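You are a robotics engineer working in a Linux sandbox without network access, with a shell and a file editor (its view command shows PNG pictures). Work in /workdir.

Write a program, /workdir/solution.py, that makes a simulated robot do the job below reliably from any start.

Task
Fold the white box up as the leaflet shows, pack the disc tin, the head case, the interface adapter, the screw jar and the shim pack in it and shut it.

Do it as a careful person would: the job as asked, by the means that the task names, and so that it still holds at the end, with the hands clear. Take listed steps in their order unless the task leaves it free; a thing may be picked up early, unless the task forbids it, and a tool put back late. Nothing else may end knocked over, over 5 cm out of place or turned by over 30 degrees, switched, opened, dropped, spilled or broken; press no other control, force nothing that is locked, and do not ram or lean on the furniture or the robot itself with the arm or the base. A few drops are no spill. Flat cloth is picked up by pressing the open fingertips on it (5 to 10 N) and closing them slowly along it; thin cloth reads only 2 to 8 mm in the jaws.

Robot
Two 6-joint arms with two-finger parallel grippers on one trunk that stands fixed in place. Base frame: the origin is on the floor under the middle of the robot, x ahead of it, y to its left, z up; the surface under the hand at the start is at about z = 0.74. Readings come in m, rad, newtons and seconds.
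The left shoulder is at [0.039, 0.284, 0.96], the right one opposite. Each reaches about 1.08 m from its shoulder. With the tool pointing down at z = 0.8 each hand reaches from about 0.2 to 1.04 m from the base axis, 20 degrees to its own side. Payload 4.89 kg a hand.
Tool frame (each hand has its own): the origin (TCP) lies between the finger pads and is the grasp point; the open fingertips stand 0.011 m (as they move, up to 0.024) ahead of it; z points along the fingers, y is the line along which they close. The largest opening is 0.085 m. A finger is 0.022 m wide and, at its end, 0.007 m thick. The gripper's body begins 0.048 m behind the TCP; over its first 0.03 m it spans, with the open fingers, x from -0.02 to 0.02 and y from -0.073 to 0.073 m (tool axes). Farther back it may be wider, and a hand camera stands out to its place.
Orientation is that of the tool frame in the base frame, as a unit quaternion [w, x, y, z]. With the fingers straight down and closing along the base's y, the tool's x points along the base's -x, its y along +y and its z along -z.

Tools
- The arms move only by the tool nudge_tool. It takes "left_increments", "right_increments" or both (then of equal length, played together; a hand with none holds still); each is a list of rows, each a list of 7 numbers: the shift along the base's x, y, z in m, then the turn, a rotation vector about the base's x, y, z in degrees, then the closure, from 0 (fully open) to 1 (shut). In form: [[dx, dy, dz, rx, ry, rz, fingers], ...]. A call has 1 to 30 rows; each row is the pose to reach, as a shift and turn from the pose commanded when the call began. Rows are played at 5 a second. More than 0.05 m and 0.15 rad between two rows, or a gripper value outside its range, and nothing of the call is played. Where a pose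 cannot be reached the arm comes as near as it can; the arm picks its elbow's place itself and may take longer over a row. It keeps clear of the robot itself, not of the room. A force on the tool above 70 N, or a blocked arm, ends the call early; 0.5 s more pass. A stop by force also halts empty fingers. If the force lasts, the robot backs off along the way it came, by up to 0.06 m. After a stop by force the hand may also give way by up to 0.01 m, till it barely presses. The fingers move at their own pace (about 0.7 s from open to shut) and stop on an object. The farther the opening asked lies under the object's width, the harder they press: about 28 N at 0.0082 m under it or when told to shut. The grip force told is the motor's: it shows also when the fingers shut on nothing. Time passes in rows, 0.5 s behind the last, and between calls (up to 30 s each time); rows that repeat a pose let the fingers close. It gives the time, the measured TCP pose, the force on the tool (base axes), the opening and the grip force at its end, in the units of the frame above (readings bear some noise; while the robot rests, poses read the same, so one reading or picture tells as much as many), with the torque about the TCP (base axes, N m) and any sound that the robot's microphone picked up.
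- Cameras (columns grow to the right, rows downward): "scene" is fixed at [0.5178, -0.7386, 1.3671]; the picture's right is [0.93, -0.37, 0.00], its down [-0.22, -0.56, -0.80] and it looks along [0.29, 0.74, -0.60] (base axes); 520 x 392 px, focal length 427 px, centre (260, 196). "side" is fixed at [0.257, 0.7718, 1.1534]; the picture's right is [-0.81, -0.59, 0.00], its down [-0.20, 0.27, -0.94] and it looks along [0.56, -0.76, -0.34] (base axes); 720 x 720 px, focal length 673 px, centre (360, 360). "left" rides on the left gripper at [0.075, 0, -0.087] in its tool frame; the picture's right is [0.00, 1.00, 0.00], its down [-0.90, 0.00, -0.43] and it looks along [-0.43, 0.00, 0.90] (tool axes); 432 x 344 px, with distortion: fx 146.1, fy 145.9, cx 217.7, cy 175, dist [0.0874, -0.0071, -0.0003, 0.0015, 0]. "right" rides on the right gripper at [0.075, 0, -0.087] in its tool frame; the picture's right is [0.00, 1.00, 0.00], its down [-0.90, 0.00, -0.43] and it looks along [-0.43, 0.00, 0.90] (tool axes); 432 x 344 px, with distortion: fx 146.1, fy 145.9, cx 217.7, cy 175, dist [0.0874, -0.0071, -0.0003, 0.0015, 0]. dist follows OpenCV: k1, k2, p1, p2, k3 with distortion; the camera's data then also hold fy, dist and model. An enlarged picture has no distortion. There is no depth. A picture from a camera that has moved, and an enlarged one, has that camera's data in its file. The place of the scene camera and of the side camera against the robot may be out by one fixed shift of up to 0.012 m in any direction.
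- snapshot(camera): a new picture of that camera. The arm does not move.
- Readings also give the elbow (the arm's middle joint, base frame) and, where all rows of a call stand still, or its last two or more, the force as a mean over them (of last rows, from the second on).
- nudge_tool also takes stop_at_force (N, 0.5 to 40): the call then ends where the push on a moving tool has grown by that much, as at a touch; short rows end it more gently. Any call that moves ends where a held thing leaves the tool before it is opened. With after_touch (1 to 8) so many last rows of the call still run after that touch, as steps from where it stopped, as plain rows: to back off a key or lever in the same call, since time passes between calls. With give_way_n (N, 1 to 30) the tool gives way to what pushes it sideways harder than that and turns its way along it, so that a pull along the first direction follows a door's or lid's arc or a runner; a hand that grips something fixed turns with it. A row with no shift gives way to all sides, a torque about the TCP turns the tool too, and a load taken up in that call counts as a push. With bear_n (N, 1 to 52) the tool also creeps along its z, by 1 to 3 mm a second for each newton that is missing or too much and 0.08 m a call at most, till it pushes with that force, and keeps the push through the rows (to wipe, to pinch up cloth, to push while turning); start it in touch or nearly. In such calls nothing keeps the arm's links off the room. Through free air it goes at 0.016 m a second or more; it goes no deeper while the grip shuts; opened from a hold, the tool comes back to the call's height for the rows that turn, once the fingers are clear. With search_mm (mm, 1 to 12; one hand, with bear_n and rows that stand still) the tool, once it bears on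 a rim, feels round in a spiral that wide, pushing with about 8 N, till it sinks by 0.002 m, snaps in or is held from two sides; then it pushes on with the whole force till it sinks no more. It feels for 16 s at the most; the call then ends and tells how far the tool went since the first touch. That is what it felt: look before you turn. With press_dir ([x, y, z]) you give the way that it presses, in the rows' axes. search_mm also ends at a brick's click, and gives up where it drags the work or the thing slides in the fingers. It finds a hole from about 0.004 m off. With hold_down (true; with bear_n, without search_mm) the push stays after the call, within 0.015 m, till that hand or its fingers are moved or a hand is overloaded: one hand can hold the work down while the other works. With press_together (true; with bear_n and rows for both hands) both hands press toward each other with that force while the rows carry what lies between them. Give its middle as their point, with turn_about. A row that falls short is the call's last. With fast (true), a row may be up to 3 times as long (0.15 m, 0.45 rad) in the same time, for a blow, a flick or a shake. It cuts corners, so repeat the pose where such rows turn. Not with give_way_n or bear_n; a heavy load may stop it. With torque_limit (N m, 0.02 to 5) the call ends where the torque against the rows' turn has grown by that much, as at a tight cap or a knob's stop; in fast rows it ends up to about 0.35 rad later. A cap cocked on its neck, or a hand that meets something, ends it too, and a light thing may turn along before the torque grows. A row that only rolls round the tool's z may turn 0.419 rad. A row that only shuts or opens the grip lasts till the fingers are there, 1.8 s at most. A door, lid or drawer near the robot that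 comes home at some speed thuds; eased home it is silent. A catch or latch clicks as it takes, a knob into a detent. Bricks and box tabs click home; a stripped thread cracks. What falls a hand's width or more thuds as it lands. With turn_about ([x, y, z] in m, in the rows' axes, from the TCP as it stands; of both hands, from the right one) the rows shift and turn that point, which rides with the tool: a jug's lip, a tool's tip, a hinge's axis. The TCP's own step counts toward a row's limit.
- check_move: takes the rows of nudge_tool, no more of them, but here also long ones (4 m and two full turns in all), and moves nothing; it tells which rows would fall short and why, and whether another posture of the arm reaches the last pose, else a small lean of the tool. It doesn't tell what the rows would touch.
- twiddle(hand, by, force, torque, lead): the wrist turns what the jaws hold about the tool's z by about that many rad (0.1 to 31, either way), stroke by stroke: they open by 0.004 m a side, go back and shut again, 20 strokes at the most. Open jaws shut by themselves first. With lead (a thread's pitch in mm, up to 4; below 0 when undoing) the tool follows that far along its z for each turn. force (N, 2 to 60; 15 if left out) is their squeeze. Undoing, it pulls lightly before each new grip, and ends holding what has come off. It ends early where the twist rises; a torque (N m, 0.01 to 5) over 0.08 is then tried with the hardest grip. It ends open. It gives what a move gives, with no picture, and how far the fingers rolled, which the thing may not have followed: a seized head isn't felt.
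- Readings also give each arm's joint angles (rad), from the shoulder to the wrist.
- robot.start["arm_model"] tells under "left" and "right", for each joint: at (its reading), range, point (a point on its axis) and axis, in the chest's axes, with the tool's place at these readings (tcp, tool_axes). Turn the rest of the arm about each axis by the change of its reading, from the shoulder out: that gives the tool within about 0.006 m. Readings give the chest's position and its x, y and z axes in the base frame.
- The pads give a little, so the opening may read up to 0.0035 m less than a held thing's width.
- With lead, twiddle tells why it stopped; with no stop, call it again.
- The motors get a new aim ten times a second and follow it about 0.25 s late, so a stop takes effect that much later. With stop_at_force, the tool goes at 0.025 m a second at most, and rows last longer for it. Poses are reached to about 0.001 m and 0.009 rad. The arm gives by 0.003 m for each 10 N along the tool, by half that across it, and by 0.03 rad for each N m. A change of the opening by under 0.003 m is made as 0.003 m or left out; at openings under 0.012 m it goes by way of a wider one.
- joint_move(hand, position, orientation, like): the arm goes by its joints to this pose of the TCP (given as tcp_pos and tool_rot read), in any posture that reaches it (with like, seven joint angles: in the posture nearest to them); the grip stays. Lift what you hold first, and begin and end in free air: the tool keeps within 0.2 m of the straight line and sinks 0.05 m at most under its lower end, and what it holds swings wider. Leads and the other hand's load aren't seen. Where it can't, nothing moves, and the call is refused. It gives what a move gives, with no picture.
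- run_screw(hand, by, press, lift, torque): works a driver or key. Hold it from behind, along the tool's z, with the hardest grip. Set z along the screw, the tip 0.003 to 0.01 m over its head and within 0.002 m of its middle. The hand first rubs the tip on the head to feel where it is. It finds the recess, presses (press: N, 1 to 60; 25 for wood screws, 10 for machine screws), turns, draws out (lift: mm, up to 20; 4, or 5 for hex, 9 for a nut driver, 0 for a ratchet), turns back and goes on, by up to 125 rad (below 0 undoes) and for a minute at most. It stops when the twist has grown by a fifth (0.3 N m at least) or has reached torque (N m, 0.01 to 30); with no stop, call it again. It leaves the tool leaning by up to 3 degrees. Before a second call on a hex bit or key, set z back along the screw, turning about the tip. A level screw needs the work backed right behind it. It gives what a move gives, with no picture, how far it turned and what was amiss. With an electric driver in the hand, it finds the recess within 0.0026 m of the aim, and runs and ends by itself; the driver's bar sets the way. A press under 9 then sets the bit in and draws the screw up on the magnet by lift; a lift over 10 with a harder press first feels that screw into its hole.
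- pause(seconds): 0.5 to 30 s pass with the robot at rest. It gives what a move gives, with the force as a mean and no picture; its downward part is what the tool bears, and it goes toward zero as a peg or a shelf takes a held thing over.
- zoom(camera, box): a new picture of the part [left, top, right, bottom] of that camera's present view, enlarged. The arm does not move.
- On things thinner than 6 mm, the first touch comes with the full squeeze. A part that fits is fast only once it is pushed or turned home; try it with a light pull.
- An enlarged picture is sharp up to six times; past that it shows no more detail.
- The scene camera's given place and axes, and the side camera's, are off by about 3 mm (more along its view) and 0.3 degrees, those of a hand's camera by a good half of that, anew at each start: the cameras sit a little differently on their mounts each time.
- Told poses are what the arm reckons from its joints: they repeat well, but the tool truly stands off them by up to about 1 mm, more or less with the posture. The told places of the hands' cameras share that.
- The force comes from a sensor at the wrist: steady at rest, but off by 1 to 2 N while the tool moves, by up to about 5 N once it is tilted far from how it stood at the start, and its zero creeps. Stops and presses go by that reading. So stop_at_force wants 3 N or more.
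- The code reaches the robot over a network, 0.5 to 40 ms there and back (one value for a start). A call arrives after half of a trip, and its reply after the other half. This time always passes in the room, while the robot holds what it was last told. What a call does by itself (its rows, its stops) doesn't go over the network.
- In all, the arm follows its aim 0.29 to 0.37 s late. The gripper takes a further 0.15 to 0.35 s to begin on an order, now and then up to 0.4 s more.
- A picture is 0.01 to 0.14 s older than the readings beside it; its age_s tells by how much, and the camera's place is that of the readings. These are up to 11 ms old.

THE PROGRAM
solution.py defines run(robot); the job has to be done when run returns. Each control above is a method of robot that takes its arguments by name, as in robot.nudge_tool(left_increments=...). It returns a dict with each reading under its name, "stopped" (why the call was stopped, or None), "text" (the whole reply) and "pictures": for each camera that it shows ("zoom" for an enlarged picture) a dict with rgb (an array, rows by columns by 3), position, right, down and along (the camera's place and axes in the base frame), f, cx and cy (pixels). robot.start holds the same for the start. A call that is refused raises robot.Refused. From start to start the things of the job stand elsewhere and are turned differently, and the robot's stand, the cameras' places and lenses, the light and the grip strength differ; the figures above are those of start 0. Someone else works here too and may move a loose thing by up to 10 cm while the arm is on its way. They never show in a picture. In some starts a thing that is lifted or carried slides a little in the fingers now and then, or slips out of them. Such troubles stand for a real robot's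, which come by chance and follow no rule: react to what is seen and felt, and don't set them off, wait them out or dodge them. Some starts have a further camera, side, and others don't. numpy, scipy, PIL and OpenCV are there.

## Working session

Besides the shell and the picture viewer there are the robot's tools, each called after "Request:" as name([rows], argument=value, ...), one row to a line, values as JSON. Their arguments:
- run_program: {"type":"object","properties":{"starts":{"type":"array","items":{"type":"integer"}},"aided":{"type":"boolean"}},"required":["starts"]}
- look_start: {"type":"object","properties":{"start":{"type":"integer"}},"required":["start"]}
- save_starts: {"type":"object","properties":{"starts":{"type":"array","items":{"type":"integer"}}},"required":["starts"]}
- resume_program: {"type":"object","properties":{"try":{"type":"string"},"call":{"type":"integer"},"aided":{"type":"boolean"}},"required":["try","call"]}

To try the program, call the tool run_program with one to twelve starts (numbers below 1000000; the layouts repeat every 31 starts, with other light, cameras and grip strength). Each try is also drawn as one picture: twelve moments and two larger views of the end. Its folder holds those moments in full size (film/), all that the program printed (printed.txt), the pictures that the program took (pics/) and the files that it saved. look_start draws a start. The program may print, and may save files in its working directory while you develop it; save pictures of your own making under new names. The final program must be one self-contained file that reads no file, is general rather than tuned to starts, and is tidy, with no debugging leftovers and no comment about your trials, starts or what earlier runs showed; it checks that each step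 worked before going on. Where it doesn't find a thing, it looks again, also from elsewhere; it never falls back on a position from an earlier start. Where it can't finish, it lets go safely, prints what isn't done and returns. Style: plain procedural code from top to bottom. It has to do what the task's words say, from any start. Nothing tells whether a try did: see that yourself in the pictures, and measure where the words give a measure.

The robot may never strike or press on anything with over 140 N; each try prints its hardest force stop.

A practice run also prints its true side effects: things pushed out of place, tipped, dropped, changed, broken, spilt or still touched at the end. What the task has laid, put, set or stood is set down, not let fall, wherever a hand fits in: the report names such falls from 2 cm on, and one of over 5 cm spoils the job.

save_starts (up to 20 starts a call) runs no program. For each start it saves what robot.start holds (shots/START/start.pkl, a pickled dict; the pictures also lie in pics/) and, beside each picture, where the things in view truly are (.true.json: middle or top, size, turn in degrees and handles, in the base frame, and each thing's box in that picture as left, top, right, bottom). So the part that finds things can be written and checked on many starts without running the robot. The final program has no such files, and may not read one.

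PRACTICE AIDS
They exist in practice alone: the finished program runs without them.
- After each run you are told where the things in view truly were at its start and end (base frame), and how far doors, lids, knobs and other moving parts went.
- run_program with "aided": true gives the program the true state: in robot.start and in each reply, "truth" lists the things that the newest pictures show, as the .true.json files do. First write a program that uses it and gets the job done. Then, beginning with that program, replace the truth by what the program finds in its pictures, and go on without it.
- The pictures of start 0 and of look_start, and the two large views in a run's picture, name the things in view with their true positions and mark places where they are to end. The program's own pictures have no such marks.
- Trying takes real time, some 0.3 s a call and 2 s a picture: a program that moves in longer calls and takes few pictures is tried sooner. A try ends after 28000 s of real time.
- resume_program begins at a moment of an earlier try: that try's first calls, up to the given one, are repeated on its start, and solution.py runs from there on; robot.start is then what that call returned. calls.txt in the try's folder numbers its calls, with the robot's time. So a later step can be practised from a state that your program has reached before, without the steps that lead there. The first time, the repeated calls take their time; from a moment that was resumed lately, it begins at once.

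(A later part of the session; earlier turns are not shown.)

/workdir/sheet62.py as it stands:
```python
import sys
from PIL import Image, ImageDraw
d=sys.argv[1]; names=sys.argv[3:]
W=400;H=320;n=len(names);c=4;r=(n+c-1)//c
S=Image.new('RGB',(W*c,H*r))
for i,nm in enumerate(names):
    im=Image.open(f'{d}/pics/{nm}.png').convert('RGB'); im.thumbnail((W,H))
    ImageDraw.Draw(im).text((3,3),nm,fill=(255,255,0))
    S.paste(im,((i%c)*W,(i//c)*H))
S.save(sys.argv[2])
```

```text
truly, at the start (base frame, m): white box middle [0.842, -0.098, 0.741], turned 27.0 degrees; disc tin middle [0.709, 0.296, 0.748], turned -55.0 degrees; white box inside top [0.841, -0.097, 0.743], turned 27.0 degrees; head case middle [0.885, 0.333, 0.749], turned -77.0 degrees; interface adapter middle [0.715, -0.316, 0.748], turned 132.0 degrees; screw jar middle [0.871, -0.371, 0.75], turned -128.0 degrees; shim pack middle [0.698, -0.226, 0.748], turned -84.0 degrees; white box lid flap middle [0.712, 0.158, 0.741], turned to 0.0 degrees (shut 90.0, open 0.0); white box lid middle [0.753, 0.077, 0.741], turned to 0.0 degrees (shut 90.0, open 0.0); white box right lid wing middle [0.842, 0.125, 0.741], turned to 0.0 degrees (shut 90.0, open 0.0); white box left lid wing middle [0.663, 0.034, 0.741], turned to 0.0 degrees (shut 90.0, open 0.0); white box left front ear middle [0.79, -0.24, 0.741], turned to -0.0 degrees (shut 90.0, open 0.0); white box back wall middle [0.797, -0.008, 0.741], turned to -0.0 degrees (shut 90.0, open 0.0); white box left side middle [0.744, -0.148, 0.741], turned to 0.0 degrees (shut 90.0, open 0.0); white box right back ear middle [0.895, 0.041, 0.741], turned to 0.0 degrees (shut 90.0, open 0.0); white box left back ear middle [0.698, -0.059, 0.741], turned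 to 0.0 degrees (shut 90.0, open 0.0)
truly, at the end (base frame, m): white box middle [0.749, -0.004, 0.741], turned -2.0 degrees; disc tin middle [0.713, -0.026, 0.751], turned 45.0 degrees; white box inside top [0.749, -0.002, 0.743], turned -2.0 degrees; head case middle [0.788, -0.035, 0.752], turned -3.0 degrees; interface adapter middle [0.797, 0.017, 0.751], turned -92.0 degrees; screw jar middle [0.704, 0.024, 0.753], turned -44.0 degrees; shim pack middle [0.752, 0.02, 0.751], turned -91.0 degrees; white box left front ear middle [0.689, -0.076, 0.766], turned to 89.6 degrees (shut 90.0, open 0.0); white box left back ear middle [0.691, 0.068, 0.766], turned to 96.9 degrees (shut 90.0, open 0.0); white box wall top middle [0.746, -0.078, 0.79], turned to 90.3 degrees (shut 90.0, open 0.0); white box front wall middle [0.746, -0.081, 0.766], turned to 89.4 degrees (shut 90.0, open 0.0); white box inner wall middle [0.746, -0.074, 0.766], turned to 88.9 degrees (shut 90.0, open 0.0); white box back wall middle [0.751, 0.072, 0.766], turned to 90.7 degrees (shut 90.0, open 0.0); white box lid flap middle [0.747, -0.068, 0.763], turned to 97.0 degrees (shut 90.0, open 0.0)
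truly, parts that move: white box lid flap turns from 90 (shut) to 0 (open) degrees: 0 at the start, 0 to 164 on the way, 97 at the end; white box lid turns from 90 (shut) to 0 (open) degrees: 0 at the start, -1.4 to 92.1 on the way, 92.1 at the end; white box right lid wing turns from 90 (shut) to 0 (open) degrees: 0 at the start, -1.3 to 92.9 on the way, 87.8 at the end; white box left lid wing turns from 90 (shut) to 0 (open) degrees: 0 at the start, -7.3 to 94 on the way, 87.8 at the end; white box left front ear turns from 90 (shut) to 0 (open) degrees: -0 at the start, -3 to 148.2 on the way, 89.6 at the end; white box back wall turns from 90 (shut) to 0 (open) degrees: -0 at the start, -0.8 to 90.7 on the way, 90.7 at the end; white box left side turns from 90 (shut) to 0 (open) degrees: 0 at the start, 0 to 136 on the way, 89.8 at the end; white box right back ear turns from 90 (shut) to 0 (open) degrees: 0 at the start, -5.9 to 164.1 on the way, 95.8 at the end

start 9326: the program ran to its end; ended at 129 s after 171 calls; force stops 0; side effects: none; picture: runs/063_start9326/film.png
truly, at the start (base frame, m): white box middle [0.816, -0.19, 0.741], turned 25.0 degrees; disc tin middle [0.958, 0.242, 0.748], turned -180.0 degrees; white box inside top [0.816, -0.188, 0.743], turned 25.0 degrees; head case middle [0.734, 0.215, 0.749], turned -101.0 degrees; interface adapter middle [0.801, -0.464, 0.748], turned 138.0 degrees; screw jar middle [1.024, -0.166, 0.75], turned -92.0 degrees; shim pack middle [0.906, -0.434, 0.748], turned 12.0 degrees; white box lid flap middle [0.694, 0.07, 0.741], turned to 0.0 degrees (shut 90.0, open 0.0); white box lid middle [0.733, -0.012, 0.741], turned to -0.0 degrees (shut 90.0, open 0.0); white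 box right lid wing middle [0.822, 0.033, 0.741], turned to 0.0 degrees (shut 90.0, open 0.0); white box left front ear middle [0.76, -0.329, 0.741], turned to -0.0 degrees (shut 90.0, open 0.0); white box left side middle [0.716, -0.237, 0.741], turned to 0.0 degrees (shut 90.0, open 0.0); white box left lid wing middle [0.641, -0.052, 0.741], turned to 0.0 degrees (shut 90.0, open 0.0); white box left back ear middle [0.674, -0.146, 0.741], turned to 0.0 degrees (shut 90.0, open 0.0); white box front wall middle [0.859, -0.281, 0.741], turned to -0.0 degrees (shut 90.0, open 0.0); white box wall top middle [0.871, -0.306, 0.741], turned to -0.0 degrees (shut 90.0, open 0.0)
truly, at the end (base frame, m): white box middle [0.816, -0.19, 0.741], turned 25.0 degrees; disc tin middle [0.99, 0.189, 0.748], turned 179.0 degrees; white box inside top [0.816, -0.188, 0.743], turned 25.0 degrees; head case middle [0.734, 0.215, 0.749], turned -101.0 degrees; interface adapter middle [0.801, -0.464, 0.748], turned 138.0 degrees; screw jar middle [1.024, -0.166, 0.75], turned -92.0 degrees; shim pack middle [0.906, -0.434, 0.748], turned 12.0 degrees; white box left front ear middle [0.76, -0.329, 0.741], turned to -0.0 degrees (shut 90.0, open 0.0); white box left side middle [0.716, -0.237, 0.741], turned to 0.0 degrees (shut 90.0, open 0.0); white box left back ear middle [0.674, -0.146, 0.741], turned to 0.0 degrees (shut 90.0, open 0.0); white box front wall middle [0.859, -0.281, 0.741], turned to -0.0 degrees (shut 90.0, open 0.0); white box wall top middle [0.871, -0.306, 0.741], turned to -0.0 degrees (shut 90.0, open 0.0); white box inner wall middle [0.882, -0.33, 0.741], turned to 0.0 degrees (shut 90.0, open 0.0); white box lid flap middle [0.694, 0.07, 0.741], turned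 to 0.0 degrees (shut 90.0, open 0.0); white box left lid wing middle [0.641, -0.052, 0.741], turned to 0.0 degrees (shut 90.0, open 0.0)
truly, parts that move: white box lid flap turns from 90 (shut) to 0 (open) degrees: 0 at the start, 0 to 0 on the way, 0 at the end; white box lid turns from 90 (shut) to 0 (open) degrees: -0 at the start, -0 to -0 on the way, -0 at the end; white box right lid wing turns from 90 (shut) to 0 (open) degrees: 0 at the start, 0 to 0 on the way, 0 at the end; white box left front ear turns from 90 (shut) to 0 (open) degrees: -0 at the start, -0 to -0 on the way, -0 at the end; white box left side turns from 90 (shut) to 0 (open) degrees: 0 at the start, 0 to 0 on the way, 0 at the end; white box left lid wing turns from 90 (shut) to 0 (open) degrees: 0 at the start, 0 to 0 on the way, 0 at the end; white box left back ear turns from 90 (shut) to 0 (open) degrees: 0 at the start, 0 to 0 on the way, 0 at the end; white box front wall turns from 90 (shut) to 0 (open) degrees: -0 at the start, -0 to -0 on the way, -0 at the end
Stopped: the disc tin could not be picked up. Not done: fold the box, pack the disc tin, pack the head case, pack the interface adapter, pack the screw jar, pack the shim pack, shut the box.

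start 9301: the program ran to its end; ended at 759 s after 440 calls; force stops 0; side effects: none; picture: runs/063_start9301/film.png
truly, at the start (base frame, m): white box middle [0.762, -0.059, 0.741], turned -4.0 degrees; disc tin middle [0.851, 0.344, 0.748], turned -104.0 degrees; white box inside top [0.762, -0.057, 0.743], turned -4.0 degrees; head case middle [0.949, 0.269, 0.749], turned 97.0 degrees; interface adapter middle [0.648, -0.348, 0.748], turned -95.0 degrees; screw jar middle [0.916, -0.324, 0.75], turned 75.0 degrees; shim pack middle [0.614, -0.242, 0.748], turned 46.0 degrees; white box left front ear middle [0.645, -0.154, 0.741], turned to -0.0 degrees (shut 90.0, open 0.0); white box inner wall middle [0.752, -0.214, 0.741], turned to 0.0 degrees (shut 90.0, open 0.0); white box wall top middle [0.754, -0.187, 0.741], turned to -0.0 degrees (shut 90.0, open 0.0); white box left side middle [0.652, -0.052, 0.741], turned to 0.0 degrees (shut 90.0, open 0.0); white box front wall middle [0.755, -0.16, 0.741], turned to -0.0 degrees (shut 90.0, open 0.0); white box left lid wing middle [0.676, 0.146, 0.741], turned to 0.0 degrees (shut 90.0, open 0.0); white box left back ear middle [0.659, 0.048, 0.741], turned to 0.0 degrees (shut 90.0, open 0.0); white box right front ear middle [0.866, -0.169, 0.741], turned to -0.0 degrees (shut 90.0, open 0.0); white box lid flap middle [0.782, 0.227, 0.741], turned to 0.0 degrees (shut 90.0, open 0.0)
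truly, at the end (base frame, m): white box middle [0.698, -0.004, 0.741], turned 0.0 degrees; disc tin middle [0.663, -0.028, 0.751], turned -9.0 degrees; white box inside top [0.698, -0.002, 0.743], turned 0.0 degrees; head case middle [0.737, -0.036, 0.752], turned 179.0 degrees; interface adapter middle [0.747, 0.017, 0.751], turned -90.0 degrees; screw jar middle [0.652, 0.023, 0.753], turned 159.0 degrees; shim pack middle [0.7, 0.021, 0.751], turned 90.0 degrees; white box left front ear middle [0.641, -0.077, 0.766], turned to 89.6 degrees (shut 90.0, open 0.0); white box wall top middle [0.698, -0.077, 0.79], turned to 90.5 degrees (shut 90.0, open 0.0); white box left back ear middle [0.639, 0.067, 0.766], turned to 95.8 degrees (shut 90.0, open 0.0); white box front wall middle [0.698, -0.08, 0.766], turned to 89.4 degrees (shut 90.0, open 0.0); white box back wall middle [0.698, 0.073, 0.766], turned to 90.7 degrees (shut 90.0, open 0.0); white box inner wall middle [0.698, -0.073, 0.766], turned to 88.6 degrees (shut 90.0, open 0.0); white box lid flap middle [0.698, -0.067, 0.763], turned to 97.7 degrees (shut 90.0, open 0.0); white box right front ear middle [0.755, -0.077, 0.766], turned to 89.6 degrees (shut 90.0, open 0.0)
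truly, parts that move: white box left front ear turns from 90 (shut) to 0 (open) degrees: -0 at the start, -6.1 to 148.1 on the way, 89.6 at the end; white box inner wall turns from 90 (shut) to 0 (open) degrees: 0 at the start, -0.6 to 107.4 on the way, 88.6 at the end; white box wall top turns from 90 (shut) to 0 (open) degrees: -0 at the start, -0 to 126.2 on the way, 90.5 at the end; white box left side turns from 90 (shut) to 0 (open) degrees: 0 at the start, 0 to 137.5 on the way, 89.8 at the end; white box front wall turns from 90 (shut) to 0 (open) degrees: -0 at the start, -0 to 90.1 on the way, 89.4 at the end; white box left lid wing turns from 90 (shut) to 0 (open) degrees: 0 at the start, -8 to 94.6 on the way, 87.8 at the end; white box left back ear turns from 90 (shut) to 0 (open) degrees: 0 at the start, -6.1 to 163.7 on the way, 95.8 at the end; white box right front ear turns from 90 (shut) to 0 (open) degrees: -0 at the start, -4.9 to 147.3 on the way, 89.6 at the end

start 9303: the program ran to its end; ended at 757 s after 454 calls; force stops 0; side effects: none; picture: runs/063_start9303/film.png
truly, at the start (base frame, m): white box middle [0.789, -0.121, 0.741], turned -6.0 degrees; disc tin middle [0.686, 0.206, 0.748], turned 25.0 degrees; white box inside top [0.789, -0.119, 0.743], turned -6.0 degrees; head case middle [0.726, 0.353, 0.749], turned 10.0 degrees; interface adapter middle [0.993, -0.347, 0.748], turned 63.0 degrees; screw jar middle [0.792, -0.378, 0.75], turned -8.0 degrees; shim pack middle [0.735, -0.331, 0.748], turned 148.0 degrees; white box inner wall middle [0.772, -0.275, 0.741], turned to 0.0 degrees (shut 90.0, open 0.0); white box left front ear middle [0.668, -0.21, 0.741], turned to -0.0 degrees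 (shut 90.0, open 0.0); white box wall top middle [0.775, -0.248, 0.741], turned to -0.0 degrees (shut 90.0, open 0.0); white box front wall middle [0.778, -0.221, 0.741], turned to -0.0 degrees (shut 90.0, open 0.0); white box left lid wing middle [0.711, 0.088, 0.741], turned to 0.0 degrees (shut 90.0, open 0.0); white box left back ear middle [0.69, -0.009, 0.741], turned to 0.0 degrees (shut 90.0, open 0.0); white box left side middle [0.679, -0.108, 0.741], turned to 0.0 degrees (shut 90.0, open 0.0); white box right front ear middle [0.887, -0.235, 0.741], turned to -0.0 degrees (shut 90.0, open 0.0); white box lid flap middle [0.821, 0.165, 0.741], turned to 0.0 degrees (shut 90.0, open 0.0)
truly, at the end (base frame, m): white box middle [0.696, -0.004, 0.741], turned 0.0 degrees; disc tin middle [0.661, -0.028, 0.751], turned 136.0 degrees; white box inside top [0.696, -0.002, 0.743], turned 0.0 degrees; head case middle [0.734, -0.037, 0.752], turned 179.0 degrees; interface adapter middle [0.745, 0.023, 0.751], turned 90.0 degrees; screw jar middle [0.65, 0.023, 0.753], turned 80.0 degrees; shim pack middle [0.698, 0.022, 0.751], turned -89.0 degrees; white box left front ear middle [0.639, -0.078, 0.766], turned to 89.6 degrees (shut 90.0, open 0.0); white box wall top middle [0.696, -0.077, 0.79], turned to 90.4 degrees (shut 90.0, open 0.0); white box left back ear middle [0.636, 0.066, 0.765], turned to 96.6 degrees (shut 90.0, open 0.0); white box front wall middle [0.696, -0.081, 0.766], turned to 89.4 degrees (shut 90.0, open 0.0); white box inner wall middle [0.696, -0.074, 0.766], turned to 88.7 degrees (shut 90.0, open 0.0); white box back wall middle [0.695, 0.072, 0.766], turned to 90.7 degrees (shut 90.0, open 0.0); white box lid flap middle [0.696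, -0.067, 0.763], turned to 97.8 degrees (shut 90.0, open 0.0); white box right front ear middle [0.754, -0.077, 0.766], turned to 89.6 degrees (shut 90.0, open 0.0)
truly, parts that move: white box inner wall turns from 90 (shut) to 0 (open) degrees: 0 at the start, -0.1 to 108.1 on the way, 88.7 at the end; white box left front ear turns from 90 (shut) to 0 (open) degrees: -0 at the start, -3.4 to 147.7 on the way, 89.6 at the end; white box wall top turns from 90 (shut) to 0 (open) degrees: -0 at the start, -0 to 127.4 on the way, 90.4 at the end; white box front wall turns from 90 (shut) to 0 (open) degrees: -0 at the start, -0 to 90.5 on the way, 89.4 at the end; white box left lid wing turns from 90 (shut) to 0 (open) degrees: 0 at the start, -8.3 to 94.7 on the way, 87.8 at the end; white box left back ear turns from 90 (shut) to 0 (open) degrees: 0 at the start, -3.4 to 165.7 on the way, 96.6 at the end; white box left side turns from 90 (shut) to 0 (open) degrees: 0 at the start, 0 to 136.1 on the way, 89.9 at the end; white box right front ear turns from 90 (shut) to 0 (open) degrees: -0 at the start, -5.7 to 148 on the way, 89.6 at the end

start 9305: the program ran to its end; ended at 773 s after 468 calls; force stops 0; side effects: none; picture: runs/063_start9305/film.png
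truly, at the start (base frame, m): white box middle [0.806, -0.135, 0.741], turned 19.0 degrees; disc tin middle [0.856, 0.188, 0.748], turned 14.0 degrees; white box inside top [0.805, -0.133, 0.743], turned 19.0 degrees; head case middle [0.861, 0.297, 0.749], turned 61.0 degrees; interface adapter middle [0.643, -0.375, 0.748], turned 125.0 degrees; screw jar middle [0.64, -0.307, 0.75], turned -81.0 degrees; shim pack middle [0.865, -0.379, 0.748], turned 164.0 degrees; white box left lid wing middle [0.646, 0.02, 0.741], turned to 0.0 degrees (shut 90.0, open 0.0); white box lid flap middle [0.712, 0.136, 0.741], turned to 0.0 degrees (shut 90.0, open 0.0); white box lid middle [0.741, 0.05, 0.741], turned to 0.0 degrees (shut 90.0, open 0.0); white box left front ear middle [0.735, -0.268, 0.741], turned to -0.0 degrees (shut 90.0, open 0.0); white box left back ear middle [0.669, -0.077, 0.741], turned to 0.0 degrees (shut 90.0, open 0.0); white box left side middle [0.701, -0.171, 0.741], turned to 0.0 degrees (shut 90.0, open 0.0); white box back wall middle [0.773, -0.04, 0.741], turned to -0.0 degrees (shut 90.0, open 0.0); white box right lid wing middle [0.835, 0.086, 0.741], turned to 0.0 degrees (shut 90.0, open 0.0); white box front wall middle [0.839, -0.23, 0.741], turned to -0.0 degrees (shut 90.0, open 0.0)
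truly, at the end (base frame, m): white box middle [0.7, -0.003, 0.741], turned -2.0 degrees; disc tin middle [0.666, -0.026, 0.751], turned 115.0 degrees; white box inside top [0.7, -0.002, 0.743], turned -2.0 degrees; head case middle [0.738, -0.037, 0.752], turned 177.0 degrees; interface adapter middle [0.749, 0.017, 0.751], turned -91.0 degrees; screw jar middle [0.656, 0.025, 0.753], turned -6.0 degrees; shim pack middle [0.703, 0.021, 0.751], turned -92.0 degrees; white box left front ear middle [0.64, -0.075, 0.766], turned to 89.6 degrees (shut 90.0, open 0.0); white box wall top middle [0.697, -0.077, 0.79], turned to 90.4 degrees (shut 90.0, open 0.0); white box left back ear middle [0.642, 0.069, 0.766], turned to 95.7 degrees (shut 90.0, open 0.0); white box front wall middle [0.697, -0.08, 0.766], turned to 89.4 degrees (shut 90.0, open 0.0); white box inner wall middle [0.697, -0.073, 0.766], turned to 88.7 degrees (shut 90.0, open 0.0); white box back wall middle [0.702, 0.073, 0.766], turned to 90.7 degrees (shut 90.0, open 0.0); white box lid flap middle [0.698, -0.067, 0.766], turned to 97.0 degrees (shut 90.0, open 0.0); white box right front ear middle [0.755, -0.079, 0.766], turned to 89.6 degrees (shut 90.0, open 0.0)
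truly, parts that move: white box left lid wing turns from 90 (shut) to 0 (open) degrees: 0 at the start, -7.5 to 94.1 on the way, 87.8 at the end; white box lid flap turns from 90 (shut) to 0 (open) degrees: 0 at the start, 0 to 164 on the way, 97 at the end; white box lid turns from 90 (shut) to 0 (open) degrees: 0 at the start, -1.5 to 91 on the way, 91 at the end; white box left front ear turns from 90 (shut) to 0 (open) degrees: -0 at the start, -6.2 to 146.5 on the way, 89.6 at the end; white box left back ear turns from 90 (shut) to 0 (open) degrees: 0 at the start, -6.2 to 164 on the way, 95.7 at the end; white box left side turns from 90 (shut) to 0 (open) degrees: 0 at the start, 0 to 137.5 on the way, 89.7 at the end; white box back wall turns from 90 (shut) to 0 (open) degrees: -0 at the start, -0.6 to 90.7 on the way, 90.7 at the end; white box right lid wing turns from 90 (shut) to 0 (open) degrees: 0 at the start, -1.3 to 92.4 on the way, 87.7 at the end

start 9307: the program ran to its end; ended at 759 s after 451 calls; force stops 0; side effects: none; picture: runs/063_start9307/film.png
truly, at the start (base frame, m): white box middle [0.761, -0.034, 0.741], turned -18.0 degrees; disc tin middle [0.665, 0.295, 0.748], turned -49.0 degrees; white box inside top [0.761, -0.033, 0.743], turned -18.0 degrees; head case middle [0.779, 0.381, 0.749], turned -67.0 degrees; interface adapter middle [1.087, -0.282, 0.748], turned 140.0 degrees; screw jar middle [0.975, -0.293, 0.75], turned -61.0 degrees; shim pack middle [0.744, -0.317, 0.748], turned -111.0 degrees; white box inner wall middle [0.713, -0.182, 0.741], turned to 0.0 degrees (shut 90.0, open 0.0); white box left back ear middle [0.686, 0.095, 0.741], turned to 0.0 degrees (shut 90.0,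 open 0.0); white box left lid wing middle [0.726, 0.186, 0.741], turned to 0.0 degrees (shut 90.0, open 0.0); white box wall top middle [0.722, -0.156, 0.741], turned to -0.0 degrees (shut 90.0, open 0.0); white box left front ear middle [0.624, -0.098, 0.741], turned to -0.0 degrees (shut 90.0, open 0.0); white box front wall middle [0.73, -0.13, 0.741], turned to -0.0 degrees (shut 90.0, open 0.0); white box left side middle [0.655, 0.0, 0.741], turned to 0.0 degrees (shut 90.0, open 0.0); white box lid middle [0.821, 0.153, 0.741], turned to 0.0 degrees (shut 90.0, open 0.0); white box back wall middle [0.791, 0.062, 0.741], turned to -0.0 degrees (shut 90.0, open 0.0)
truly, at the end (base frame, m): white box middle [0.7, -0.002, 0.741], turned 0.0 degrees; disc tin middle [0.666, -0.026, 0.751], turned 56.0 degrees; white box inside top [0.7, -0.001, 0.743], turned 0.0 degrees; head case middle [0.739, -0.033, 0.752], turned 0.0 degrees; interface adapter middle [0.75, 0.02, 0.751], turned -90.0 degrees; screw jar middle [0.655, 0.024, 0.753], turned 21.0 degrees; shim pack middle [0.702, 0.021, 0.751], turned -90.0 degrees; white box left front ear middle [0.644, -0.076, 0.766], turned to 89.6 degrees (shut 90.0, open 0.0); white box wall top middle [0.701, -0.076, 0.79], turned to 89.3 degrees (shut 90.0, open 0.0); white box left back ear middle [0.64, 0.067, 0.765], turned to 96.7 degrees (shut 90.0, open 0.0); white box front wall middle [0.701, -0.079, 0.766], turned to 89.4 degrees (shut 90.0, open 0.0); white box back wall middle [0.7, 0.074, 0.766], turned to 90.7 degrees (shut 90.0, open 0.0); white box inner wall middle [0.701, -0.072, 0.766], turned to 89.9 degrees (shut 90.0, open 0.0); white box lid flap middle [0.701, -0.066, 0.763], turned to 97.5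 degrees (shut 90.0, open 0.0); white box right front ear middle [0.758, -0.076, 0.766], turned to 89.6 degrees (shut 90.0, open 0.0)
truly, parts that move: white box inner wall turns from 90 (shut) to 0 (open) degrees: 0 at the start, -0.5 to 108.5 on the way, 89.9 at the end; white box left back ear turns from 90 (shut) to 0 (open) degrees: 0 at the start, -3.8 to 165.4 on the way, 96.7 at the end; white box left lid wing turns from 90 (shut) to 0 (open) degrees: 0 at the start, -7.6 to 94.5 on the way, 87.8 at the end; white box wall top turns from 90 (shut) to 0 (open) degrees: -0 at the start, -0 to 124.2 on the way, 89.3 at the end; white box left front ear turns from 90 (shut) to 0 (open) degrees: -0 at the start, -3.8 to 147.4 on the way, 89.6 at the end; white box front wall turns from 90 (shut) to 0 (open) degrees: -0 at the start, -0 to 90.5 on the way, 89.4 at the end; white box left side turns from 90 (shut) to 0 (open) degrees: 0 at the start, 0 to 136.4 on the way, 90 at the end; white box lid turns from 90 (shut) to 0 (open) degrees: 0 at the start, -1.5 to 92 on the way, 92 at the end
```

View /workdir/runs/063_start9326/film.png

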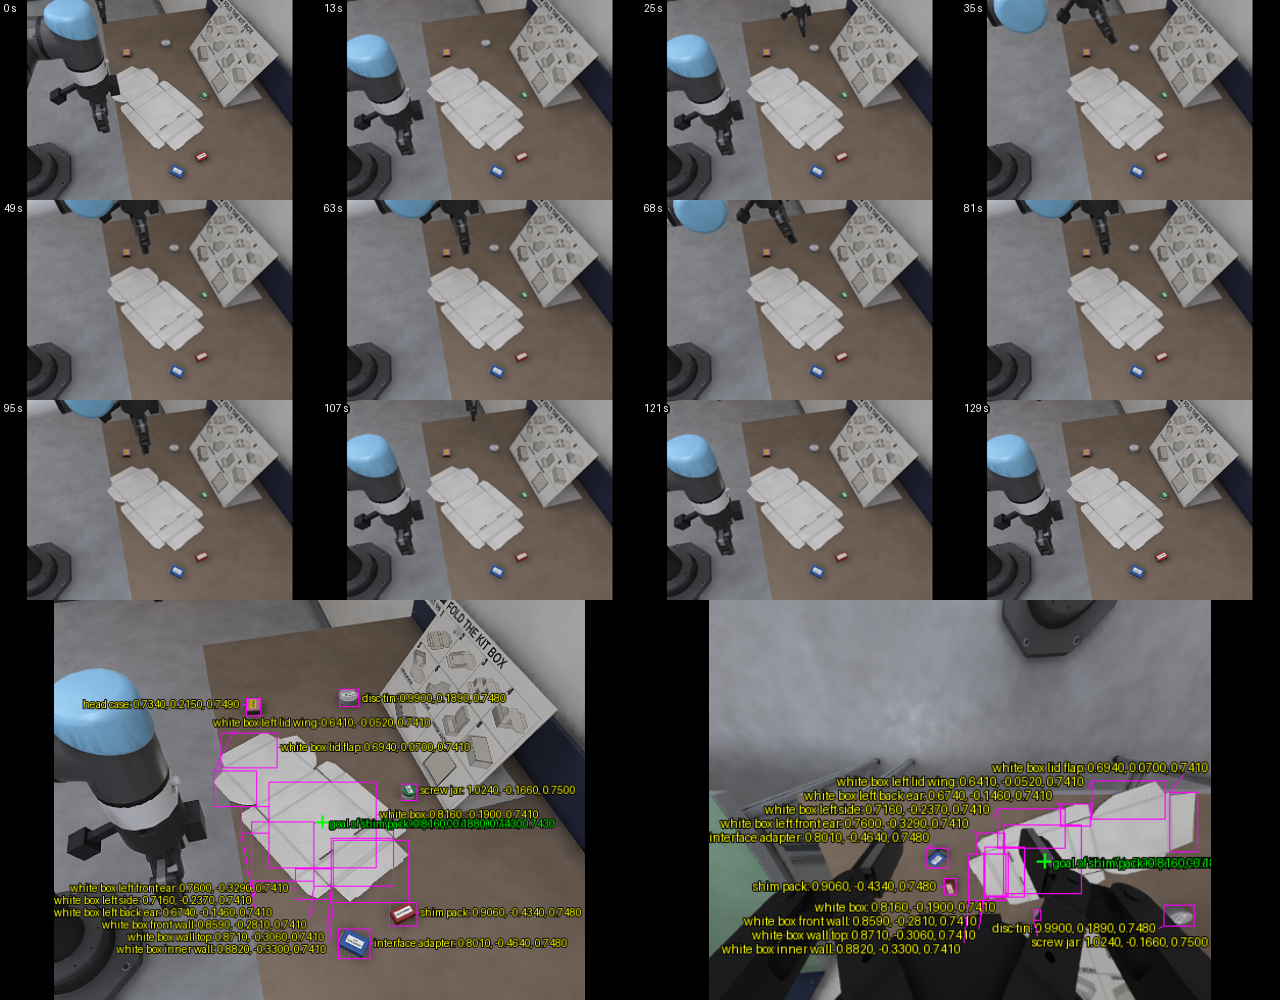

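```bash
cd /workdir && cp solution.py solution_063.py && awk '{printf "%s:%s:%s ", $1,$2,$4}' runs/063_start9326/calls.txt; echo; ls runs/063_start9326/pics | grep png | tr '\n' ' '; cat mk.sh; cat src/dev_head.py
```

```text
1:2.3:nudge_tool 2:3.3:pause 3:3.3:snapshot 4:3.4:zoom 5:3.4:zoom 6:4.4:pause 7:4.4:snapshot 8:4.5:zoom 9:4.5:zoom 10:6.4:nudge_tool 11:7.4:pause 12:7.4:snapshot 13:7.5:zoom 14:7.5:zoom 15:8.5:pause 16:8.5:snapshot 17:8.6:zoom 18:8.6:zoom 19:13.0:nudge_tool 20:15.5:nudge_tool 21:16.5:pause 22:16.5:snapshot 23:16.6:zoom 24:18.1:nudge_tool 25:20.1:nudge_tool 26:22.0:nudge_tool 27:24.6:nudge_tool 28:26.5:nudge_tool 29:27.5:pause 30:27.6:snapshot 31:27.6:zoom 32:30.3:nudge_tool 33:31.3:pause 34:31.3:snapshot 35:31.3:zoom 36:31.4:zoom 37:32.4:pause 38:32.4:snapshot 39:32.4:zoom 40:32.5:zoom 41:34.3:nudge_tool 42:35.4:pause 43:35.4:snapshot 44:35.4:zoom 45:35.4:zoom 46:36.5:pause 47:36.5:snapshot 48:36.5:zoom 49:36.5:zoom 50:39.6:nudge_tool 51:42.6:nudge_tool 52:43.7:pause 53:43.7:snapshot 54:43.7:zoom 55:46.4:nudge_tool 56:47.4:pause 57:47.5:snapshot 58:47.5:zoom 59:47.5:zoom 60:48.6:pause 61:48.6:snapshot 62:48.6:zoom 63:48.6:zoom 64:50.5:nudge_tool 65:51.5:pause 66:51.6:snapshot 67:51.6:zoom 68:51.6:zoom 69:52.7:pause 70:52.7:snapshot 71:52.7:zoom 72:52.7:zoom 73:55.9:nudge_tool 74:59.0:nudge_tool 75:60.0:pause 76:60.0:snapshot 77:60.0:zoom 78:62.7:nudge_tool 79:63.7:pause 80:63.8:snapshot 81:63.8:zoom 82:63.8:zoom 83:64.8:pause 84:64.9:snapshot 85:64.9:zoom 86:64.9:zoom 87:66.8:nudge_tool 88:67.8:pause 89:67.8:snapshot 90:67.8:zoom 91:67.9:zoom 92:68.9:pause 93:68.9:snapshot 94:69.0:zoom 95:69.0:zoom 96:72.1:nudge_tool 97:75.2:nudge_tool 98:76.2:pause 99:76.2:snapshot 100:76.3:zoom 101:78.9:nudge_tool 102:80.0:pause 103:80.0:snapshot 104:80.0:zoom 105:80.0:zoom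 106:81.1:pause 107:81.1:snapshot 108:81.1:zoom 109:81.2:zoom 110:83.0:nudge_tool 111:84.0:pause 112:84.0:snapshot 113:84.1:zoom 114:84.1:zoom 115:85.1:pause 116:85.2:snapshot 117:85.2:zoom 118:85.2:zoom 119:88.3:nudge_tool 120:91.4:nudge_tool 121:92.4:pause 122:92.4:snapshot 123:92.4:zoom 124:95.1:nudge_tool 125:96.1:pause 126:96.1:snapshot 127:96.2:zoom 128:96.2:zoom 129:97.2:pause 130:97.2:snapshot 131:97.3:zoom 132:97.3:zoom 133:99.2:nudge_tool 134:100.2:pause 135:100.2:snapshot 136:100.2:zoom 137:100.3:zoom 138:101.3:pause 139:101.3:snapshot 140:101.3:zoom 141:101.4:zoom 142:104.4:nudge_tool 143:107.5:nudge_tool 144:108.5:pause 145:108.5:snapshot 146:108.5:zoom 147:111.2:nudge_tool 148:112.2:pause 149:112.2:snapshot 150:112.3:zoom 151:112.3:zoom 152:113.3:pause 153:113.3:snapshot 154:113.4:zoom 155:113.4:zoom 156:115.3:nudge_tool 157:116.3:pause 158:116.3:snapshot 159:116.4:zoom 160:116.4:zoom 161:117.4:pause 162:117.4:snapshot 163:117.5:zoom 164:117.5:zoom 165:120.6:nudge_tool 166:123.6:nudge_tool 167:124.6:pause 168:124.7:snapshot 169:124.7:zoom 170:126.4:nudge_tool 171:129.4:nudge_tool 
#!/bin/bash
# ./mk.sh [extra.py] : dev build with logging
cd /workdir/src; cat a_core.py dev_head.py b_vision.py c_parts.py d_fold.py e_main.py "$@" > ../solution.py; python3 -m py_compile ../solution.py


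# ---- DEV ONLY
import pickle
_log=open('log.txt','w')
def log(*a): _log.write(' '.join(map(str,a))+'\n'); _log.flush()
np.set_printoptions(suppress=True,precision=1,linewidth=200)
T={}; PICS=[]; STATES={}
class Spy:
    def __init__(s,r):
        s.r=r; s.start=r.start; s.Refused=r.Refused; s.n=0; s.take(r.start)
    def take(s,r):
        for t in r.get('truth',[]) or []: T[t['name']]=dict(t,n=s.n)
    def __getattr__(s,k):
        def f(**kw):
            STATES[s.n]={a:(dict(b) if isinstance(b,dict) else list(b) if isinstance(b,list) else b) for a,b in vars(S).items() if a not in('robot','reply','fit')}
            r=getattr(s.r,k)(**kw); s.n+=1; s.take(r)
            ex=[l for l in r['text'].split('\n') if not l.startswith(('time_s','left_','right_','chest','left joints','right joints','stops so far'))]
            if k in('nudge_tool','pause') and (ex or r['stopped']): log('  #',s.n,str(ex)[:220])
            if k in('zoom','snapshot'): PICS.append(dict(n=s.n,k=k,kw=kw,reply={a:b for a,b in {**S.reply,**r}.items() if a!='truth'},truth={a:dict(b) for a,b in T.items()},tag=getattr(S,'tag',''),state=(S.mirror.copy(),S.box.copy())))
            return r
        return f
def dump():
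    pickle.dump(PICS,open('pics.pkl','wb')); pickle.dump(STATES,open('states.pkl','wb'))
def true_box():
    b=T['white box']; return 1000*b['centre'][0],1000*b['centre'][1]*S.mirror[1],(b['yaw'] if S.mirror[1]>0 else (180-b['yaw']+180)%360-180)
def angles():
    b=T.get('white box')
    if not b: return ''
    return '%s t%s '%(np.round(true_box()).astype(int),b['tilt'])+','.join('%s %.0f%s'%(''.join(w[0].upper()+w[1:2] for w in n[10:].split()),t['now'],'' if t['n']>=S.robot.n-1 else '?') for n,t in sorted(T.items()) if 'now' in t and abs(t['now'])>1.9 and not any(k in n for k in getattr(S,'hide',())))
def show(tag,*hs):
    s='[%d] %s'%(S.robot.n,tag)
    for h in hs: s+=' %s%s F%s w%.1f g%.0f'%('FB'[h>0],np.round(S.axes.T@(pose(h)[0]-S.origin)).astype(int),np.round(force(h)).astype(int),opening(h),S.reply[side(h)+'_grip_force'])
    log(s,angles())
```

```bash
cd /workdir && python3 sheet62.py runs/063_start9326 /tmp/s.png 024_left 025_zoom 034_left 035_zoom 054_zoom 060_left 061_zoom 086_zoom 112_zoom 137_zoom 163_zoom 188_zoom; cat runs/063_start9326/pics/061_zoom.json; cat runs/063_start9326/pics/060_left.json
```

```text
{"position": [0.7909, 0.1884, 1.0602], "right": [-0.0002, 1.0, 0.0037], "down": [0.9028, -0.0013, 0.4301], "along": [0.4301, 0.0035, -0.9028], "f": 692.7, "cx": 219.4, "cy": 106.0, "age_s": 0.031}{"position": [0.7909, 0.1884, 1.0602], "right": [-0.0002, 1.0, 0.0037], "down": [0.9028, -0.0013, 0.4301], "along": [0.4301, 0.0035, -0.9028], "f": 146.1, "cx": 217.7, "cy": 175.0, "fy": 145.9, "dist": [0.0874, -0.0071, -0.0003, 0.0015, 0], "model": "radial", "age_s": 0.024}
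```

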